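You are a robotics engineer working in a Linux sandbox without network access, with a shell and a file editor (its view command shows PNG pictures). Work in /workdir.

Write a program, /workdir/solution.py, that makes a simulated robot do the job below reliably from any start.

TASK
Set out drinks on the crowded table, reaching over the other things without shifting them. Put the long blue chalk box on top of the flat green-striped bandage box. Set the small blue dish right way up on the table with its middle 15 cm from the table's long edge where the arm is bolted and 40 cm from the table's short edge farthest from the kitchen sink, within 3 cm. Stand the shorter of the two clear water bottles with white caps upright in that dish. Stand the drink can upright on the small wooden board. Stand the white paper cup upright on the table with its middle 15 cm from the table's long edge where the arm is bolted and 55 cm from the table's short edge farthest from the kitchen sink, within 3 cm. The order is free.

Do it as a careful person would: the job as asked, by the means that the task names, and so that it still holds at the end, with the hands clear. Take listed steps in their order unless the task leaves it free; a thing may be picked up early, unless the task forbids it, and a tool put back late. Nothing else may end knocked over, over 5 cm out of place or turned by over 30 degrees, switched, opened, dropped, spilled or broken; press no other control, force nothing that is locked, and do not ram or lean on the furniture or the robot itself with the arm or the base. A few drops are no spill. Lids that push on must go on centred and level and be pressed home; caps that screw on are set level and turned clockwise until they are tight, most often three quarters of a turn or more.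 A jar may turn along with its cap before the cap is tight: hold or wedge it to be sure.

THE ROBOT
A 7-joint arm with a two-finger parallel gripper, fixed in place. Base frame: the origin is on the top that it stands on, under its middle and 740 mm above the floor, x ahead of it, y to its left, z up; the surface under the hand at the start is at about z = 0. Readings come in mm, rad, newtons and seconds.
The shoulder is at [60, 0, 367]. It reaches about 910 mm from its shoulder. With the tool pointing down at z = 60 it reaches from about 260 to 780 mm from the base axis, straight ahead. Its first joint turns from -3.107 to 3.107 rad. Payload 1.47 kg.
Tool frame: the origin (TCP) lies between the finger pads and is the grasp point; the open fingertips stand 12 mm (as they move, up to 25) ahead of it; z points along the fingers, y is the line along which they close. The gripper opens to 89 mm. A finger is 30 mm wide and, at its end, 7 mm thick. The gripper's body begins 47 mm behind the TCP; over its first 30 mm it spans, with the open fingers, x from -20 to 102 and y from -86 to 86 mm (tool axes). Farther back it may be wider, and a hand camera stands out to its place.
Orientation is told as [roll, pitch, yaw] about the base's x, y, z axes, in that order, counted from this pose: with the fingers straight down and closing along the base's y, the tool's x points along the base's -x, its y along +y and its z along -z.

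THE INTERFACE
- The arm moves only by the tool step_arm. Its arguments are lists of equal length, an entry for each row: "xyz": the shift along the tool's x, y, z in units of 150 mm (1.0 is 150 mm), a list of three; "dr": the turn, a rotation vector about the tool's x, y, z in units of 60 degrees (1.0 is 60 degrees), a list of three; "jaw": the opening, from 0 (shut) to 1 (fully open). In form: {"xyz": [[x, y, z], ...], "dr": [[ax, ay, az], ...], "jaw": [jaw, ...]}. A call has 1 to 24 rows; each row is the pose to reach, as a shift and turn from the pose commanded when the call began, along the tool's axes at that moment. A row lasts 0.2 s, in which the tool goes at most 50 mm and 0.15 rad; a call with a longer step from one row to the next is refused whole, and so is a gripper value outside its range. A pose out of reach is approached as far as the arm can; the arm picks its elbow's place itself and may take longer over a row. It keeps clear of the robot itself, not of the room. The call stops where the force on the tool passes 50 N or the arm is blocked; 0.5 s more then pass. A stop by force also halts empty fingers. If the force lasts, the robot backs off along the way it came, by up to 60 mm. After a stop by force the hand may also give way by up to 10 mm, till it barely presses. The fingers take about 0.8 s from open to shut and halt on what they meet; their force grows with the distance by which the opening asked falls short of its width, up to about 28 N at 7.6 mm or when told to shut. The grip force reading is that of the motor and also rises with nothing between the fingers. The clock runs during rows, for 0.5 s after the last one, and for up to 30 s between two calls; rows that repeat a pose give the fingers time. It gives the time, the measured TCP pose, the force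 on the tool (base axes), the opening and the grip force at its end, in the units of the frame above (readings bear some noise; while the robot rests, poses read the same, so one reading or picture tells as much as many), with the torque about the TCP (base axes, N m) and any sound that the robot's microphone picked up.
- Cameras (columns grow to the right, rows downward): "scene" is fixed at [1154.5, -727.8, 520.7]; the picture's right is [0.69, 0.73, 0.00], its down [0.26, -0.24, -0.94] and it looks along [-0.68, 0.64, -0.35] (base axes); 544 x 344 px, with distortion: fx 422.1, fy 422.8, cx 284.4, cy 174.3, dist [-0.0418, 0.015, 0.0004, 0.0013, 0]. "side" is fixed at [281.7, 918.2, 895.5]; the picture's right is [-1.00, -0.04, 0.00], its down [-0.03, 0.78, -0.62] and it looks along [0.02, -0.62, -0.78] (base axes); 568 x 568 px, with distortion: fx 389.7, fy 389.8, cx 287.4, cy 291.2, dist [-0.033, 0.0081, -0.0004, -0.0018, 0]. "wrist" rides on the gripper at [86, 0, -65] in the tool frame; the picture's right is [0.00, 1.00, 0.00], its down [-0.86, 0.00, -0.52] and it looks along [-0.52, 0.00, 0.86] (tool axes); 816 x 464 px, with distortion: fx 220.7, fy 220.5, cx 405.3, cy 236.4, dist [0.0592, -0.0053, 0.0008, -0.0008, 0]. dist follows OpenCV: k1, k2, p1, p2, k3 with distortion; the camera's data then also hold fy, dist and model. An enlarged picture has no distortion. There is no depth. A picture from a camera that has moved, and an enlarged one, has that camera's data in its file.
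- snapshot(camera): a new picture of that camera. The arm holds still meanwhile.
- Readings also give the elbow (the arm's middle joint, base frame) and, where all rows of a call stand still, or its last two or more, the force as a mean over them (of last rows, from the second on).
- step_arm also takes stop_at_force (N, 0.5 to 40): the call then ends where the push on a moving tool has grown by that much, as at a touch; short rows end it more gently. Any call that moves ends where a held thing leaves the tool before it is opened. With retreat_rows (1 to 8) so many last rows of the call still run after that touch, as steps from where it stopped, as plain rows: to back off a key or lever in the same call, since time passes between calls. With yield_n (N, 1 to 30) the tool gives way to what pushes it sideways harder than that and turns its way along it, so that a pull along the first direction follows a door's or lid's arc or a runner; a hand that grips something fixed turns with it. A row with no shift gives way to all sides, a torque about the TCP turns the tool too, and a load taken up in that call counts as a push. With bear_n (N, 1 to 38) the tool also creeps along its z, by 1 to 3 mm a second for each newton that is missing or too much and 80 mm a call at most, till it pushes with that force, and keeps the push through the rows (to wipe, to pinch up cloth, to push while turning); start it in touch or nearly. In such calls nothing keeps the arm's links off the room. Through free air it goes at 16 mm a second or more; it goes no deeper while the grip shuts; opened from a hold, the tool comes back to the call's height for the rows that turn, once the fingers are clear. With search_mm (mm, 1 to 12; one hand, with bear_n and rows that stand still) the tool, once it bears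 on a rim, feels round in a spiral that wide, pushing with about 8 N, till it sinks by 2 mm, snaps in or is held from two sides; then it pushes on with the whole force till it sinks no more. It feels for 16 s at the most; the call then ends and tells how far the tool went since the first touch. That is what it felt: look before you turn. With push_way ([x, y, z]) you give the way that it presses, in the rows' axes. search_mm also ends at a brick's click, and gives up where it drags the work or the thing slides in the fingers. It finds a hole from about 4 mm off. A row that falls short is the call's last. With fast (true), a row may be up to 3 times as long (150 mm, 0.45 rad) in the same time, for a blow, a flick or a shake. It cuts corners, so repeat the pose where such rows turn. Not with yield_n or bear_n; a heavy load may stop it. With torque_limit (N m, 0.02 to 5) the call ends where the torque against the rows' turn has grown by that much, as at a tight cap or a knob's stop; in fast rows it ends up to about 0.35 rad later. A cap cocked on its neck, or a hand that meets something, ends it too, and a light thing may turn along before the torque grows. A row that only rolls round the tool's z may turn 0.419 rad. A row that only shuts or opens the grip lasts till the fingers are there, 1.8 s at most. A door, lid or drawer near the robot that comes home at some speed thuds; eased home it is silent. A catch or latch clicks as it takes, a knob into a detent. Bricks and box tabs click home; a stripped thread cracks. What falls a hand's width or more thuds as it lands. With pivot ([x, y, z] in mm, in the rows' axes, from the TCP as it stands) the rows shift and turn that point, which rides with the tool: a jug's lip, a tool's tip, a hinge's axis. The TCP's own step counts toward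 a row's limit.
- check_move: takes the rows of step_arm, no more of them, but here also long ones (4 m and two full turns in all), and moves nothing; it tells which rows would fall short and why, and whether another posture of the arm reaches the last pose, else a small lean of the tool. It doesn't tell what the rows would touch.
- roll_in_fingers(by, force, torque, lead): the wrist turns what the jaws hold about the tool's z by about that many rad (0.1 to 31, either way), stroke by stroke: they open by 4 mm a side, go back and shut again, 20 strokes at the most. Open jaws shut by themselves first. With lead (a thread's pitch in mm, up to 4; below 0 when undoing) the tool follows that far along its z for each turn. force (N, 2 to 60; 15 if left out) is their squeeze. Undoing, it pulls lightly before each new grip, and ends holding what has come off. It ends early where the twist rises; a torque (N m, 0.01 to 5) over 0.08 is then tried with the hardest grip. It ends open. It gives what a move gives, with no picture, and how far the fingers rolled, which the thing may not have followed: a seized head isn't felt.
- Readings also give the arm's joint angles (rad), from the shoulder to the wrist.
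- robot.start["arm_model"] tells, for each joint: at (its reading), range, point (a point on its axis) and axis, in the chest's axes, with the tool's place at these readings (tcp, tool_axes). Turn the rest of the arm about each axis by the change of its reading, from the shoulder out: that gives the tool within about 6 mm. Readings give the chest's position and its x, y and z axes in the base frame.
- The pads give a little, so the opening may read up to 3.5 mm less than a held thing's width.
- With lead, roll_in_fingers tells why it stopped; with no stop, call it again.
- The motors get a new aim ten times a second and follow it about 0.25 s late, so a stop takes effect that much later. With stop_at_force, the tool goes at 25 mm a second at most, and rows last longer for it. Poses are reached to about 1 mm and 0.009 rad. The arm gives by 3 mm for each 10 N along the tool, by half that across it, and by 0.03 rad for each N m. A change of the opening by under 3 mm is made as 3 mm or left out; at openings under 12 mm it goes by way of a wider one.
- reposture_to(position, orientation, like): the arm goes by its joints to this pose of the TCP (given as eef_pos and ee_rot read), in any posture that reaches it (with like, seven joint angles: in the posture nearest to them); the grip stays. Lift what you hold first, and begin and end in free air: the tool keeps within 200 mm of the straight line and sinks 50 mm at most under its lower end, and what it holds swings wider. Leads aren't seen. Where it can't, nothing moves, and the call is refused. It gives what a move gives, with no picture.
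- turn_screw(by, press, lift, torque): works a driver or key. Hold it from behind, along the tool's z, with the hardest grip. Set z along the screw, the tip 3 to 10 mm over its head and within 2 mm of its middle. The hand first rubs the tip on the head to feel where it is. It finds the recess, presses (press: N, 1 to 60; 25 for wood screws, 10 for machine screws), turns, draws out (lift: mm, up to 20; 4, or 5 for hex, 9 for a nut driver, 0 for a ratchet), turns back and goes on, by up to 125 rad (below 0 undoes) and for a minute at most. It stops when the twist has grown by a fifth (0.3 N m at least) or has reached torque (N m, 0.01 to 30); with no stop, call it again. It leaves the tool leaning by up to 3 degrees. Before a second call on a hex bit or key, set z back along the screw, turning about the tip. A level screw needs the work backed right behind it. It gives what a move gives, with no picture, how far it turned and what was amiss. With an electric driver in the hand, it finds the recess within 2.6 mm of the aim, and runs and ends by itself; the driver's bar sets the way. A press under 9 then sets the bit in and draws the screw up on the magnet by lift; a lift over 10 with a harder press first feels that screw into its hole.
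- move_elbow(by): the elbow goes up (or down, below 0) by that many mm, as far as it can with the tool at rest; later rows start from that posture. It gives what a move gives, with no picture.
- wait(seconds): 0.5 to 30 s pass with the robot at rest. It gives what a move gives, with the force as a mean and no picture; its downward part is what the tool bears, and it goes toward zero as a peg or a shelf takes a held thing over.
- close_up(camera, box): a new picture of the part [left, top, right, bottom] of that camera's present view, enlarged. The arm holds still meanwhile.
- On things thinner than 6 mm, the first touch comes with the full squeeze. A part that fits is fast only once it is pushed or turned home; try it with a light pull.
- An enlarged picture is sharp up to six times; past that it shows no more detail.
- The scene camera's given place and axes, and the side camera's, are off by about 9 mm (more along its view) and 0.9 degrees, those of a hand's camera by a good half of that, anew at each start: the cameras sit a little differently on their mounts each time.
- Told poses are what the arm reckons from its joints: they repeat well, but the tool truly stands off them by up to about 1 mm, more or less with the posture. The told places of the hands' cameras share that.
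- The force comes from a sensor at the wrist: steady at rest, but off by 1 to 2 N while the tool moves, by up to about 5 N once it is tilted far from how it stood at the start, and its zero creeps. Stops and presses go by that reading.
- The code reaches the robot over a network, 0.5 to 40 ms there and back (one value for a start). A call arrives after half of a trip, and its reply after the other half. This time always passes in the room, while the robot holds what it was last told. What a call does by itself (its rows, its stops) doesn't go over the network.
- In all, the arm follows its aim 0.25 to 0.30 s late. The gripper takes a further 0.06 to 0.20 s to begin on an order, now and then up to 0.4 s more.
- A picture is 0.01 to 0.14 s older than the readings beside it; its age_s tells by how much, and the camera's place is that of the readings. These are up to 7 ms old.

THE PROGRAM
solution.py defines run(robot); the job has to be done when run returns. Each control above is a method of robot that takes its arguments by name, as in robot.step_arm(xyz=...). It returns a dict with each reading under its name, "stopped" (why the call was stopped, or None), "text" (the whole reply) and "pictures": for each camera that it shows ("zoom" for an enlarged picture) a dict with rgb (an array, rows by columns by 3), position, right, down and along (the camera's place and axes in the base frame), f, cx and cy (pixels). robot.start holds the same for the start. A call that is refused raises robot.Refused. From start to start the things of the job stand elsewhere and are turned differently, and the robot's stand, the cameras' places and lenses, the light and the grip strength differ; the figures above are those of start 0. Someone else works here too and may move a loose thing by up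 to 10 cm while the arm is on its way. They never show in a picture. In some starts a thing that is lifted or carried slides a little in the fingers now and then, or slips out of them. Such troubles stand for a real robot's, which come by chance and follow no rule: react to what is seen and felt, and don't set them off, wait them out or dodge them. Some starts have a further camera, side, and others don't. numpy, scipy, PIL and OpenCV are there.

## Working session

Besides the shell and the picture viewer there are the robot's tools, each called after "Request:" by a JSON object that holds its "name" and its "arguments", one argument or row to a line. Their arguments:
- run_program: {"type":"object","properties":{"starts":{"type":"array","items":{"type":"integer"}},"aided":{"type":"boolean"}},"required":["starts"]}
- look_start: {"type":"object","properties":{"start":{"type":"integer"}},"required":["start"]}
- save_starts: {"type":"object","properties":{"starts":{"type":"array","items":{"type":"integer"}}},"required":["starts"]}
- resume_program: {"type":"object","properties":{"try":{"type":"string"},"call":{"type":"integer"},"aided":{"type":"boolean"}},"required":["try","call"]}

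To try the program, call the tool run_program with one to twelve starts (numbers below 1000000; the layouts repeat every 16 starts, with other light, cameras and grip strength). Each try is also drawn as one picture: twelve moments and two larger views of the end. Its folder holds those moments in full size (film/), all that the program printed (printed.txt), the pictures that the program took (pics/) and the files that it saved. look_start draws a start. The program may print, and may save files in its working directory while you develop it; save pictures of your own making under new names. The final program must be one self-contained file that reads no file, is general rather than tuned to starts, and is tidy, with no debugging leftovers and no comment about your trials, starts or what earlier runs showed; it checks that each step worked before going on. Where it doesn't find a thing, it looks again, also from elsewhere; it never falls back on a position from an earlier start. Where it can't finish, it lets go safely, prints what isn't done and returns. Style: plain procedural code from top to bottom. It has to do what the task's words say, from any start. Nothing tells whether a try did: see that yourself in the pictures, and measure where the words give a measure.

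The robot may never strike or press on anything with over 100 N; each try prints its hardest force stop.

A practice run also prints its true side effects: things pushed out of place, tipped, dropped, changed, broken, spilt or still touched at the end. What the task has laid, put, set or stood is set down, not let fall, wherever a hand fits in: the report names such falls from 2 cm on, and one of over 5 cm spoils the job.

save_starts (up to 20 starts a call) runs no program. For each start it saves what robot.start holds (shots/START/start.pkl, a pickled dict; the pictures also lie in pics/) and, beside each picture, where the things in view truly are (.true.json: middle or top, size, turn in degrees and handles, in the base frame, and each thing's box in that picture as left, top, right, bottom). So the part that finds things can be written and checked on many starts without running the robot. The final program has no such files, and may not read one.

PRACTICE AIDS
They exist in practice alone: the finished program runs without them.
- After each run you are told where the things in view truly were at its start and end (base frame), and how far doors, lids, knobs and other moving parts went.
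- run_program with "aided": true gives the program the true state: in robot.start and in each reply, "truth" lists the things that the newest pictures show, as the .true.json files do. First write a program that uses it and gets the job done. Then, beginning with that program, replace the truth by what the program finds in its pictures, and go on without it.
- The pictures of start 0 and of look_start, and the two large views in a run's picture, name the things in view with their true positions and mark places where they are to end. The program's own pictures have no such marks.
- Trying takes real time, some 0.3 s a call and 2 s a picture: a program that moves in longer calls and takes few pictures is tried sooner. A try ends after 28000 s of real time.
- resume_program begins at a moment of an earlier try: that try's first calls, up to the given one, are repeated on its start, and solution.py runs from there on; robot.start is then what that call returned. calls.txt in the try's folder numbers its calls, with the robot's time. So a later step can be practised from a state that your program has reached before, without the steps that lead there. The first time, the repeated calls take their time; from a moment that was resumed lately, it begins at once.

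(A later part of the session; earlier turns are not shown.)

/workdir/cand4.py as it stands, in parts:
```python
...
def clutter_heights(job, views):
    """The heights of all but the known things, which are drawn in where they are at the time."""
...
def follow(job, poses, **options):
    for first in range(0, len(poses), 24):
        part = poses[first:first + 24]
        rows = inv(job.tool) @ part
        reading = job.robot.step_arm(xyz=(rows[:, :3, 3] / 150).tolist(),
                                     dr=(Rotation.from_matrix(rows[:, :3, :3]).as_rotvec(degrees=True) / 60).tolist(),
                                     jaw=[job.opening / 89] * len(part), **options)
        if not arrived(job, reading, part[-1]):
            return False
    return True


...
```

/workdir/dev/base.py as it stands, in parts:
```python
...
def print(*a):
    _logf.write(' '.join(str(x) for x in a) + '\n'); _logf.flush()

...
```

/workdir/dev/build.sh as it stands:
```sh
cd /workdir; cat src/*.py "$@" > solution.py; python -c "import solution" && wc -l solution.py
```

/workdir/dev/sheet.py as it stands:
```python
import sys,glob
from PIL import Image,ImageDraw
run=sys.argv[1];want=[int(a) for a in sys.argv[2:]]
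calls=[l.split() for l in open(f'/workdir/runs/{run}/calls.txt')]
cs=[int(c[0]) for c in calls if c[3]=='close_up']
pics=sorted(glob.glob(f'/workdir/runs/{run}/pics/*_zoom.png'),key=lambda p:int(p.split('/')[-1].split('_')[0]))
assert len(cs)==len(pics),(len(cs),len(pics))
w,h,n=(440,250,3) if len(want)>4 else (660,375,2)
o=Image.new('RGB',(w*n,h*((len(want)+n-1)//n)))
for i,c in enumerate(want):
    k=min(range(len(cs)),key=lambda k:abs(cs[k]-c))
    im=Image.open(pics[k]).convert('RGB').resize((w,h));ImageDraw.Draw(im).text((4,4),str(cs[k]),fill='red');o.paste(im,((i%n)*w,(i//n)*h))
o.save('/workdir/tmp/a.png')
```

```bash
cd /workdir; sed -n 851,1259p solution.py
```

```text
    count = int(np.abs((terms - start) / [220, 60, 300, 45, 200]).max()) + 1
    for leg in np.linspace(start, terms, count + 1)[1:]:
        there = go_by_joints(job, leg)
        twisted = np.abs(job.reading["joint angles"][2:5:2]).max() > 0.8
        while (there is None and twisted and job.tool[2, 3] < TRAVEL_HEIGHT
               and go_straight(job, shifted(job.tool, 45 * UP), 10)):
            there = go_by_joints(job, [*leg[:2], job.tool[2, 3], *leg[3:]]) and go_straight(job, arm_pose(*leg), 10)
        if there is None:
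            rows = [arm_pose(*row) for row in np.linspace(arm_terms(job.tool)[0], leg, 48)]
            there = go_straight(job, rows[0]) and follow(job, rows)
        if not there:
            return False
    return True


def rise(job):
    if job.tool[2, 3] < TRAVEL_HEIGHT - 10:
        go_straight(job, shifted(job.tool, (TRAVEL_HEIGHT - job.tool[2, 3]) * UP), 25)


def way_out(tool):
    """The steepest way for open fingers to leave what is between them."""
    way = UP - tool[2, 1] * tool[:3, 1]
    return way / norm(way)


def let_go(job, opening):
    set_jaws(job, opening)
    go_straight(job, shifted(job.tool, 45 * way_out(job.tool)), 10)
    rise(job)


# ---------------------------------------------------------------- looking

WIDE = [82, 0, 734, 367]
# Radius, bearing from the table's length, height, pitch and roll; the varied turns show the camera's mount.
SURVEY = [(340, -5, 330, 15, 40), (300, -50, 330, 5, 0), (420, -78, 340, 25, -60), (620, -58, 340, 20, 0),
          (560, -42, 340, 0, 130), (750, -30, 320, 33, 0), (730, -12, 320, 30, -30), (600, -8, 330, 20, 70),
          (450, -28, 340, 35, 0)]


def take_picture(job, box):
    job.reading = job.robot.wait(seconds=0.5)
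    shot = job.robot.close_up(camera="wrist", box=box)["pictures"]["zoom"]
    axes = Rotation.from_matrix(np.c_[shot["right"], shot["down"], shot["along"]]).as_matrix()
    rgb = np.asarray(shot["rgb"], np.uint8)
    return SimpleNamespace(rgb=rgb, told_eye=pose(shot["position"], axes), focal=np.float32(shot["f"]),
                           middle=np.float32([shot["cx"], shot["cy"]]), tool=measured_pose(job.reading),
                           opening=job.reading["gripper_width"], clear=np.pad(np.ones_like(rgb[3:-3, 3:-3, 0]), 3))


def look_at(job, place, half_width):
    """A view of a place from where the hand is."""
    lens = job.robot.start["pictures"]["wrist"]
    eye = pose(lens["position"], np.c_[lens["right"], lens["down"], lens["along"]])
    local = to_frame(job.tool @ inv(measured_pose(job.robot.start)) @ eye, place)
    size, scale = np.array(np.shape(lens["rgb"])[1::-1]), lens["f"] / max(local[2], 40)
    half = size * min(half_width * scale / size[1], 0.5)
    middle = np.clip(local[:2] * scale + [lens["cx"], lens["cy"]], half, size - half)
    box = np.r_[middle - half, middle + half].astype(int).tolist()
    return developed(take_picture(job, box), job.mount, job.table_colour)


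def look_round(job, place):
    """Three views of a place, from different sides."""
    radius, bearing = polar(place)
    views = []
    rise(job)
    for outward, sideways in ((-50, -80), (-50, 80), (-160 if radius > 330 else 110, 0)):
        out = np.clip(radius + outward, 260, 740)
        pitch = np.interp(out, (260, 360, 650, 740), (0, 15, 15, 24))
        swing(job, (out, bearing + np.degrees(sideways / (out + 60)), TRAVEL_HEIGHT, pitch, 0))
        views.append(look_at(job, place, 150))
    return views


def survey(job):
    """Plain pictures of the whole part of the table that the job is in."""
    pictures = []
    rise(job)
    for terms in SURVEY:
        swing(job, np.add(terms, (0, yaw_of(job.table[:3, 0]), 0, 0, 0)))
        pictures.append(take_picture(job, WIDE))
    return pictures


def uncovered(job, name, views):
    """The views without the parts where other known things stand on this one and hide it."""
    covers = {DISH: [CHALK, BOTTLE], BANDAGES: [CHALK], BOARD: [CHALK, DISH, CAN]}.get(name, [])
    return [hiding(view, [body(other, job.things[other]) for other in covers if other in job.things])
            for view in views]


def is_lookalike(job, name, score, at):
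    """Whether a fit is to another known thing, or to one that looked like this while the thing was elsewhere."""
    if any(distance(at, job.things[other]) < 18 for other in job.things if other != name):
        return True
    if name not in job.first_poses or distance(at, job.first_poses[name]) < 45:
        return False
    before = fit(name, at, best_views(job.first_views, at[:3, 3], 5), 2 * SLIDE, [2, 2, 1, 1, 1])[0]
    return before > 0.7 * score


def sightings(job, name, views, middle, reach):
    """Scores and poses of what may be the thing within reach of a place, the best first."""
    def on_table(places):
        return np.all(np.abs(to_frame(job.table, places)[:, :2] + [520, 390]) < [560, 420], axis=1)

    for score, at in search(name, uncovered(job, name, views), middle, reach, name in job.upset, on_table):
        if score > 0.7 * SHAPES[name].least_score and not is_lookalike(job, name, score, at):
            yield score, at


def find(job, name, views, middle, reach, expected=False):
    """Note a thing's pose and tell whether it is there; at a place where it is expected, a poorer fit will do.

    A thing that isn't seen standing is searched for in all attitudes from then on.
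    """
    for score, at in sightings(job, name, views, middle, reach):
        if score > SHAPES[name].least_score or (expected and norm(at[:3, 3] - middle) < 12):
            job.things[name] = shifted(at, max(-foot(name, at), 0) * UP)
            return True
    if name in job.upset:
        return False
    job.upset.add(name)
    return find(job, name, views, middle, reach, expected)


def whole_table(job):
    return to_base(job.table, (-450, -390, 0)), 620


def look_for(job, name, place, expected):
    """Measure a thing's pose from close by, if it is near a place; tell whether it is."""
    for _ in range(3):
        job.things.pop(name, None)
        if not find(job, name, look_round(job, place), place, 140, expected):
            return False
        if norm(job.things[name][:3, 3] - place) < 60:
            break
        place = job.things[name][:3, 3]
    return True


def locate(job, name):
    """Measure a thing's pose, searching the whole table if it isn't where it was; tell whether it was found."""
    if name in job.things and look_for(job, name, job.things[name][:3, 3], True):
        return True
    views = [developed(picture, job.mount, job.table_colour) for picture in survey(job)]
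    return any(look_for(job, name, at[:3, 3], False) for _, at in sightings(job, name, views, *whole_table(job)))


def still_there(job, name):
    """Whether a picture from where the hand is shows a thing in its known place rather than another nearby.

    A place is doubted only once: where the thing is found in it again, it had not moved.
    """
    at, ticks = job.things[name], np.arange(-108, 109, 6)
    shifts = np.array(sorted(lattice(ticks, ticks, [0]).reshape(-1, 3), key=norm))
    scores = match(name, nudged(at, shifts @ SLIDE), uncovered(job, name, [look_at(job, at[:3, 3], 130)]), 4)
    seen = scores.max() > 0.1 and norm(shifts[scores.argmax()]) < 10
    if seen or any(distance(at, place) < 6 for place in job.doubted):
        return True
    job.doubted.append(at)
    return False


def look_for_table(job):
    """Look round from high up till the table's colour and edges are found; give the pictures, or none."""
    pictures = []
    for bearings in ((-15, 30, 75), (120, 50, -60), (-105, -40, 5)):
        for bearing in sorted(bearings, reverse=bool(polar(job.tool[:3, 3])[1] > 30)):
            swing(job, (420, bearing, 420, 31, 0))
            pictures.append(take_picture(job, [0, 0, 816, 464]))
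        for colour in common_colours(pictures):
            table = find_table([developed(picture, job.mount, colour) for picture in pictures])
            if table is not None:
                job.table, job.table_colour = table, colour
                return pictures
    return []


def take_stock(job, overview):
    """Measure the camera's mount, the table, the things and the clutter."""
    pictures = overview + survey(job)
    job.mount = find_mount([developed(picture, job.mount, job.table_colour) for picture in pictures])
    views = [developed(picture, job.mount, job.table_colour) for picture in pictures]
    table = find_table(views)
    job.table = job.table if table is None else table
    for name in SHAPES:
        find(job, name, views, *whole_table(job))
    job.first_views, job.first_poses = views, dict(job.things)
    job.clutter = clutter_heights(job, views)
    return True


# ---------------------------------------------------------------- moving a thing

CLEARANCE = 35                      # under a carried thing; more than it can slide down in the fingers


def holding(job):
    """Whether the grip has lasted; fingers that shut again on the edge of what has left them are no grip."""
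    return job.gripping and job.reading["gripper_width"] > 1.5 and job.reading["finger_force"] > 0.7


def take(job, name, hold, tool):
    """Go down over a thing, watching that it stays put, and grip it; tell whether it is held."""
    way = way_out(tool)
    tips = to_base(tool, hand_points(hold.opening))[:, 2].min()
    hover = shifted(tool, (top(name, job.things[name]) + 6 - tips) * way)
    terms = arm_terms(shifted(hover, 35 * way))[0]
    terms[2] = TRAVEL_HEIGHT
    swing(job, terms)
    job.opening = hold.opening
    unhindered = go_straight(job, shifted(hover, 35 * way))
    for stage in (hover, tool):
        unhindered = unhindered and go_straight(job, stage, 4, stop_at_force=2.5)
        if unhindered and not still_there(job, name):
            let_go(job, hold.opening)
            return False
    if unhindered:
        set_jaws(job, hold.shut)
        job.gripping = True
        if holding(job) and abs(job.reading["gripper_width"] - hold.width) < 12:
            return True
    job.failed_grips.append(tool)
    let_go(job, hold.opening)
    return False


def lowest_route(job, name, hold, tool):
    """Waypoints to a tool pose, bent so that the held thing passes low and well inside the table's edges."""
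    start, end = arm_terms(job.tool)[0], arm_terms(tool)[0]
    legs = int(max(distance(job.tool, tool) / 110, abs(end[4] - start[4]) / 50, abs(end[3] - start[3]) / 25)) + 1
    heights = widened(np.maximum(skyline(job, [name]), np.float32(60) * (job.clutter > 25)), 16)
    points, routes = np.vstack([body(name, inv(hold.tool)), hand_points(hold.width)]), []
    for bend in range(-24, 25, 4):
        route = np.linspace(start, end, 8 * legs + 1)
        route[:, 1] += bend * np.sin(np.linspace(0, np.pi, len(route))) * (legs > 2)
        tools = np.array([arm_pose(*terms) for terms in route])
        need = route[:, 2] + depth_in(job, heights, tools, points) + CLEARANCE
        need[0], need[-1] = max(need[0], start[2]), max(need[-1], end[2])
        need = np.minimum(np.maximum.accumulate(need), np.maximum.accumulate(need[::-1])[::-1])
        route[:, 2] = ndimage.maximum_filter1d(need, 17)
        near_edge = np.maximum(to_frame(job.table, tools[1:, :3, 3])[:, :2].max(axis=1) + 150, 0)
        steps = norm(np.diff(tools[:, :2, 3], axis=0), axis=1)
        routes.append((steps @ (route[1:, 2] - end[2] + 60 + near_edge), route[::4]))
    return min(routes, key=lambda entry: entry[0])[1]


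def carry(job, name, hold, target):
    """Lift a held thing and take it, in short and gentle moves, to above a target pose; tell whether it got there."""
    route = lowest_route(job, name, hold, shifted(target @ hold.tool, CLEARANCE * UP))
    lifted = go_straight(job, shifted(job.tool, (route[0, 2] - job.tool[2, 3]) * UP), 6) and holding(job)
    return lifted and all(swing(job, terms) and holding(job) for terms in route[1:])


def follow_base(job, name, hold):
    """Look past a held thing, from two places, for what it is to stand on; that may have been moved."""
    base, views = STANDS_ON[name], []
    place = job.things[base][:3, 3]
    above = job.tool @ inv(hold.tool)
    for sideways in (90, 30):
        if not carry(job, name, hold, shifted(above, sideways * heading(polar(place)[1] + 90))):
            return
        views.append(hiding(look_at(job, place, 170), [body(name, job.tool @ inv(hold.tool))]))
    job.things.pop(name)
    find(job, base, views, place, 130, True)


def set_down(job, tool):
    """Lower the hand to about this pose, till what it holds is borne; tell whether it is.

    A touch at another height, as after a slide in the fingers, counts if it takes weight or is felt there again.
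    """
    go_straight(job, shifted(tool, max(job.tool[2, 3] - tool[2, 3], 10) * UP))
    hanging = job.robot.wait(seconds=0.5)["contact_force"][2]
    for _ in range(6):
        before = job.reading["eef_pos"][2]
        near = shifted(tool, min(8, job.tool[2, 3] - tool[2, 3]) * UP)
        follow(job, straight(job.tool, near, 3) + straight(near, shifted(near, -22 * UP), 1.5), stop_at_force=2)
        job.reading = job.robot.wait(seconds=0.5)
        if not holding(job):
            break
        height = job.reading["eef_pos"][2]
        if abs(height - tool[2, 3]) < 6 or before - height < 1 or job.reading["contact_force"][2] > hanging + 0.7:
            return True
    return False


def deliver(job, name, hold, targets):
    """Carry a held thing to the best of the poses that targets() gives and set it down; tell whether it got there."""
    base = STANDS_ON.get(name)
    for _ in range(5):
        costs, poses = with_spins(job, name, hazards(job, [name, base]), targets())
        cost, target = best_target(job, hazards(job, [name]), hold, costs, poses)
        if cost == np.inf or not holding(job):
            break
        if carry(job, name, hold, target):
            job.things[name] = job.tool @ inv(hold.tool)
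            on_base = base in job.things and norm((target - job.things[base])[:2, 3]) < 50
            if not on_base or still_there(job, base):
                return set_down(job, target @ hold.tool)
            follow_base(job, name, hold)
    return False


def move(job, name, aside=False):
    """Take a thing to its place, or to the bare table if it is in the way or needs a new grip first."""
    choices = [(0, lambda: goals(job, name)), (8, lambda: parking(job, name, False))][aside:]
    if SHAPES[name].is_round and name != DISH and tilt_of(job.things[name]) > 45:
        choices.append((16, lambda: parking(job, name, True)))
    best = np.inf, None, None, None
    for detour, targets in choices:
        if detour < best[0]:
            cost, hold, tool = plan(job, name, targets())
            if cost + detour < best[0]:
                best = cost + detour, hold, tool, targets
    _, hold, tool, targets = best
    if hold is None or not take(job, name, hold, tool):
        return
    job.slipped.discard(name)
    if not deliver(job, name, hold, targets):
        job.upset.add(name)
        put_back = deliver(job, name, hold, lambda: [(0, tool @ inv(hold.tool))])
        if not put_back and holding(job):
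            set_down(job, shifted(job.tool, -foot(name, job.tool @ inv(hold.tool)) * UP))
    job.things[name] = at = job.tool @ inv(hold.tool)
    if not holding(job):
        job.slipped.add(name)
        job.things[name] = shifted(at, -foot(name, at) * UP)
    let_go(job, hold.opening)


# ---------------------------------------------------------------- the job

def in_place(job, name):
    if name in job.slipped or name not in job.things or STANDS_ON.get(name, name) not in job.things:
        return False
    at, place = job.things[name], goal_place(job, name)
    off = at[:3, 3] - place
    if name in (CHALK, CAN):
        near = np.all(np.abs(off @ job.things[STANDS_ON[name]][:3, :2]) < ((22, 15) if name == CHALK else (70, 30)))
    else:
        near = norm(off[:2]) < (14 if name == BOTTLE else 20)
    level = np.abs(at[2, 1:3]).max() > np.cos(np.radians(8)) if name == CHALK else tilt_of(at) < 7
    return bool(near and level and abs(foot(name, at) - place[2]) < 10)


def in_the_way(job, name):
    """A thing of the job that stands where this one is to go, lies on it, or has stopped it as it rolled."""
    at, goal = job.things[name], goals(job, name)[0][1]
    rolled = SHAPES[name].is_round and tilt_of(at) > 45 and foot(name, at) < 5
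    for other in ORDER:
        if other == name or other not in job.things:
            continue
        under = footprint(job.table, body(other, job.things[other]))
        at_goal, over, beside = ((under & footprint(job.table, body(name, where), margin)).sum() > 4
                                 for where, margin in ((goal, 10), (at, 0), (at, 20)))
        on_it = over and job.things[other][2, 3] > at[2, 3]
        if (rolled and beside) or (other != STANDS_ON.get(name) and (at_goal or on_it)):
            return other
    return None


def work_on(job, name):
    """Make one attempt at a thing, and look at what came of it."""
    if name in STANDS_ON and not locate(job, STANDS_ON[name]):
        return
    if not locate(job, name) or in_place(job, name):
        return
    other = in_the_way(job, name)
    if other is None:
        move(job, name)
    elif locate(job, other) and in_the_way(job, name) == other:
        move(job, other, aside=True)
    locate(job, other or name)


def do_job(job):
    attempts = dict.fromkeys(ORDER, 0)
    for _ in range(3):
        for name in ORDER:
            while not in_place(job, name) and attempts[name] < 7:
                work_on(job, name)
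                attempts[name] += 1 if name in job.things else 4
        for name in (BOTTLE, DISH, CUP, CAN, BOARD, CHALK, BANDAGES):
            locate(job, name)
        if all(in_place(job, name) or attempts[name] >= 7 for name in ORDER):
            return


def run(robot):
    job = SimpleNamespace(
        robot=robot, reading=robot.start, mount=np.eye(4), gripping=False,
        tool=measured_pose(robot.start), opening=89,    # as last commanded
        things={}, first_poses={},                      # poses by name: as last seen, and as first seen
        upset=set(),                                    # things that may have fallen over
        slipped=set(),                                  # things that left the fingers and are yet to be set down
        doubted=[], failed_grips=[])                    # poses of things that seemed moved, and of failed grips
    overview = look_for_table(job)
    if not overview:
        print("Nothing is done: the table's edges were not found.")
        return
    take_stock(job, overview)
    do_job(job)
    for name in ORDER:
        print(f"The {name} is in its place." if in_place(job, name) else f"Not done: the {name} is not in its place.")
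```

```bash
cd /workdir; for N in 610 612 614 616 617 620 622 615; do echo "== $N"; awk '{printf "%s%s", (NR%50==1? "\n" $1 ": ":""), substr($4,1,1)}' runs/038_start$N/calls.txt | tr -d '\n' | sed 's/[0-9]*: //g' | python3 -c "
import sys,re
s=sys.stdin.read()
for m in re.finditer(r'sswcs.*?sss(?=rwc|rrwc)',s): print(m.start()+1,m.end(),m.group())
"; done
```

```text
== 610
57 98 sswcswcsssrsrrrrrwcsrrwcsrrwcsrrwcswsswsss
118 132 sswcswcssrrrsss
152 206 sswcsssrwcrwcrwcrwcrwcrwcrwcrwcrwcrsswcswcssrrrrswswsss
236 257 sswcswcssrrrrwcswswsss
278 305 sswcswcssrrrrrrrrrrrrswswsss
336 363 sswcswcssrrrrrrrrrrwcswswsss
== 612
56 79 sswcswcssrrrrrrwcswswsss
99 122 sswcswcssrrrrrrrrswswsss
151 160 sswcswcsss
189 212 sswcswcssrrrrrrwcswswsss
233 260 sswcswcssrrrrrrrrrrrrswswsss
291 318 sswcswcssrrrrrrrrrrwcswswsss
== 614
57 96 sswcswcssrrrrrrwcsrrwcsrrwcsrrwcswsswsss
116 137 sswcswcssrrrrrrswswsss
167 192 sswcswcssrrrrrrrrwcswswsss
213 266 sswcsssrwcrwcrwcrwcrwcrwcrsswcswcssrrrrrrrrrrrrswswsss
297 324 sswcswcssrrrrrrrrrrwcswswsss
== 616
57 80 sswcswcssrrrrrrwcswswsss
100 123 sswcswcssrrrrrrrrswswsss
152 175 sswcswcssrrrrrrwcswswsss
196 249 sswcsssrwcrwcrwcrwcrwcrwcrsswcswcssrrrrrrrrrrrrswswsss
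280 307 sswcswcssrrrrrrrrrrwcswswsss
== 617
57 68 sswcswcsssss
98 121 sswcswcssrrrrrrwcswswsss
141 162 sswcswcssrrrrrrswswsss
191 214 sswcswcssrrrrrrwcswswsss
235 263 sswcswcssrrrrrrrrrrrrswsswsss
294 321 sswcswcssrrrrrrrrrrwcswswsss
== 620
57 98 sswcswcsssrsrrrrrwcsrrwcsrrwcsrrwcswsswsss
118 141 sswcswcssrrrrrrswswswsss
171 194 sswcswcssrrrrrrwcswswsss
215 242 sswcswcssrrrrrrrrrrrrswswsss
273 300 sswcswcssrrrrrrrrrrwcswswsss
== 622
57 98 sswcswcssrrrrrrrrwcsrrwcsrrwcsrrwcswsswsss
118 141 sswcswcssrrrrrrrrswswsss
170 193 sswcswcssrrrrrrwcswswsss
214 241 sswcswcssrrrrrrrrrrrrswswsss
272 299 sswcswcssrrrrrrrrrrwcswswsss
== 615
58 99 sswcswcssrrrrrrrrwcsrrwcsrrwcsrrwcswsswsss
119 142 sswcswcssrrrrrrswswswsss
172 195 sswcswcssrrrrrrwcswswsss
216 243 sswcswcssrrrrrrrrrrrrswswsss
274 301 sswcswcssrrrrrrrrrrwcswswsss
```

```bash
cd /workdir; python3 dev/sheet.py 038_start610 124 135 141 155 161 193 && cp tmp/a.png tmp/a610.png; python3 dev/sheet.py 038_start617 55 63 71 104 && cp tmp/a.png tmp/a617.png; python3 dev/sheet.py 038_start612 154 157 163 195 && cp tmp/a.png tmp/a612.png
```

```text
(no output)
```

View /workdir/tmp/a610.png

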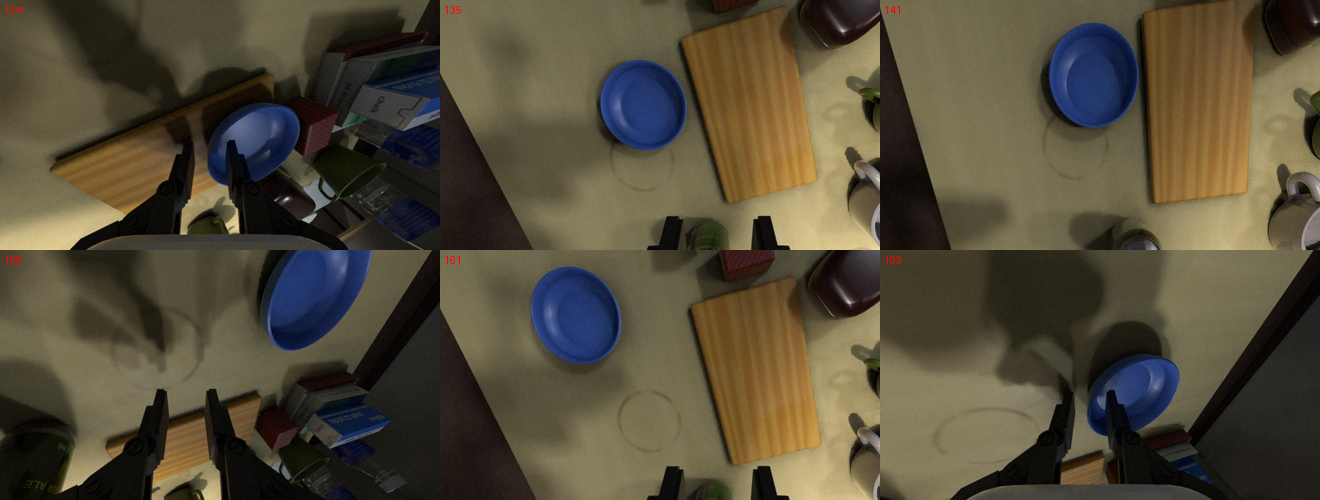

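View /workdir/tmp/a617.png

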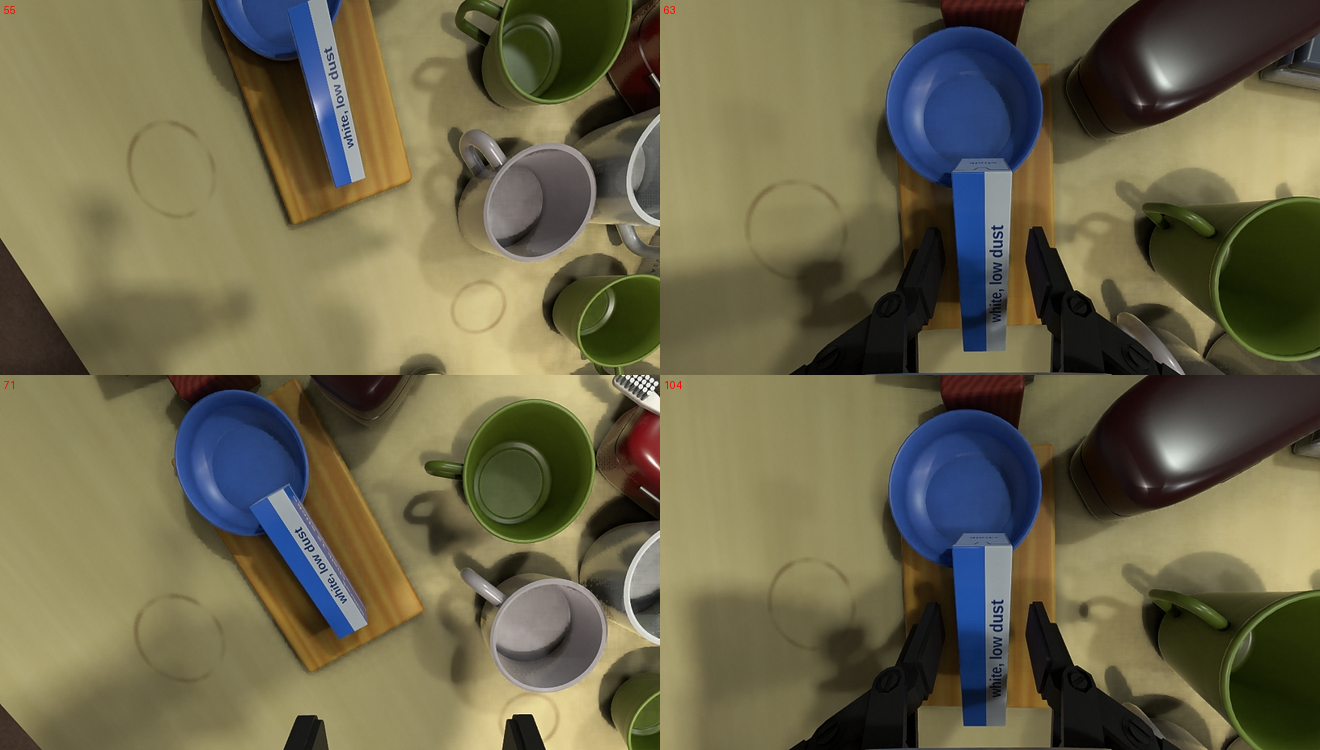

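View /workdir/tmp/a612.png

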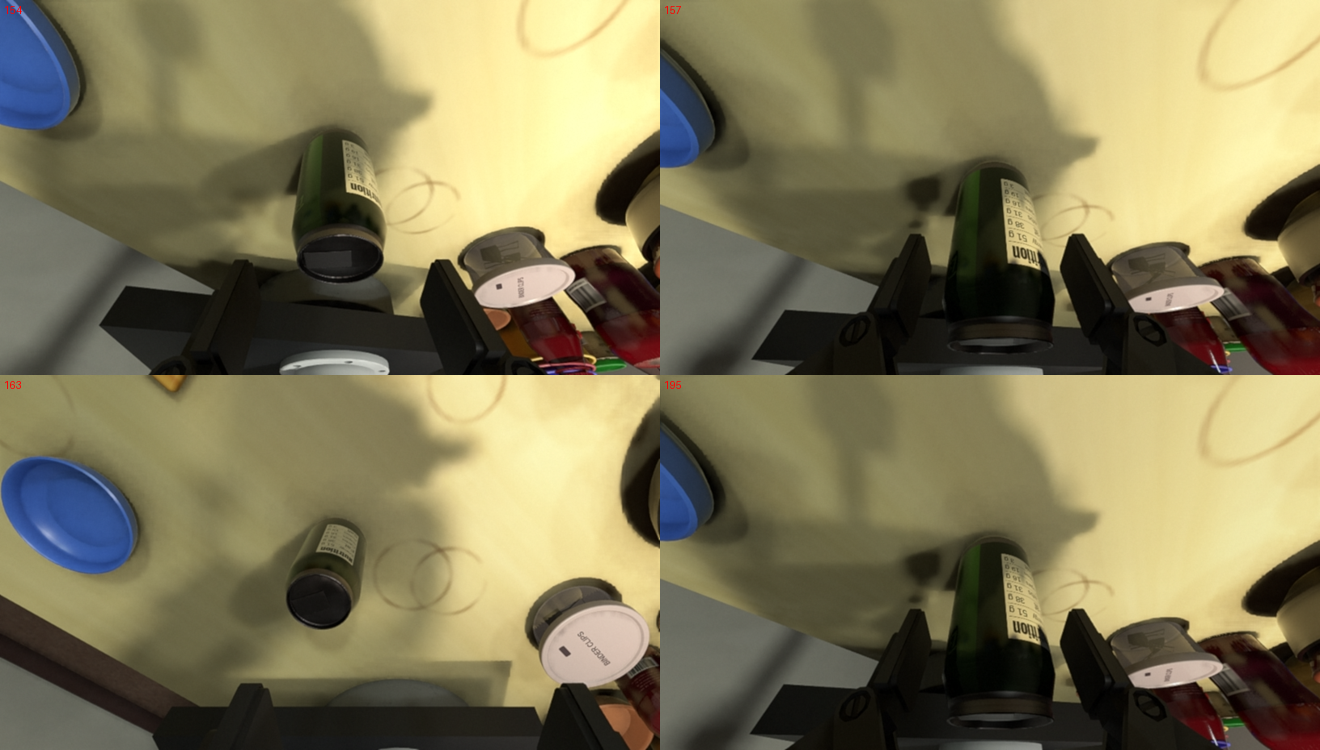

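```bash
cd /workdir; python3 - <<'EOF'
import glob
def rep(old,new):
    hits=[p for p in glob.glob('src/*.py') if old in open(p).read()]
    assert len(hits)==1,hits
    s=open(hits[0]).read(); assert s.count(old)==1
    open(hits[0],'w').write(s.replace(old,new))
rep("""    job.clutter = clutter_heights(job, views)
    return True
""","""    job.clutter = clutter_heights(job, views)
""")
rep("""        rows = inv(job.tool) @ part
        reading = job.robot.step_arm(xyz=(rows[:, :3, 3] / 150).tolist(),
                                     dr=(Rotation.from_matrix(rows[:, :3, :3]).as_rotvec(degrees=True) / 60).tolist(),
                                     jaw=[job.opening / 89] * len(part), **options)
""","""        rows = inv(job.tool) @ part
        turns = Rotation.from_matrix(rows[:, :3, :3]).as_rotvec(degrees=True)
        try:
            reading = job.robot.step_arm(xyz=(rows[:, :3, 3] / 150).tolist(), dr=(turns / 60).tolist(),
                                         jaw=[job.opening / 89] * len(part), **options)
        except job.robot.Refused:
            return False
""")
EOF
sh dev/build.sh; diff cand4.py solution.py; cp solution.py cand5.py
python3 - <<'EOF'
import ast,re
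s=open('/workdir/solution.py').read(); t=ast.parse(s)
names=[n.name for n in t.body if isinstance(n,ast.FunctionDef)]
names+=[x.id for n in t.body if isinstance(n,ast.Assign) for tg in n.targets for x in ast.walk(tg) if isinstance(x,ast.Name)]
print('unused:',[n for n in names if len(re.findall(r'\b'+n+r'\b',s))<2])
print('longest line',max(map(len,s.splitlines())), 'open(' in s, 'truth' in s)
EOF
```

```text
1261 solution.py
814,816c814,819
<         reading = job.robot.step_arm(xyz=(rows[:, :3, 3] / 150).tolist(),
<                                      dr=(Rotation.from_matrix(rows[:, :3, :3]).as_rotvec(degrees=True) / 60).tolist(),
<                                      jaw=[job.opening / 89] * len(part), **options)
---
>         turns = Rotation.from_matrix(rows[:, :3, :3]).as_rotvec(degrees=True)
>         try:
>             reading = job.robot.step_arm(xyz=(rows[:, :3, 3] / 150).tolist(), dr=(turns / 60).tolist(),
>                                          jaw=[job.opening / 89] * len(part), **options)
>         except job.robot.Refused:
>             return False
1044d1046
<     return True
unused: ['run']
longest line 119 False False
```

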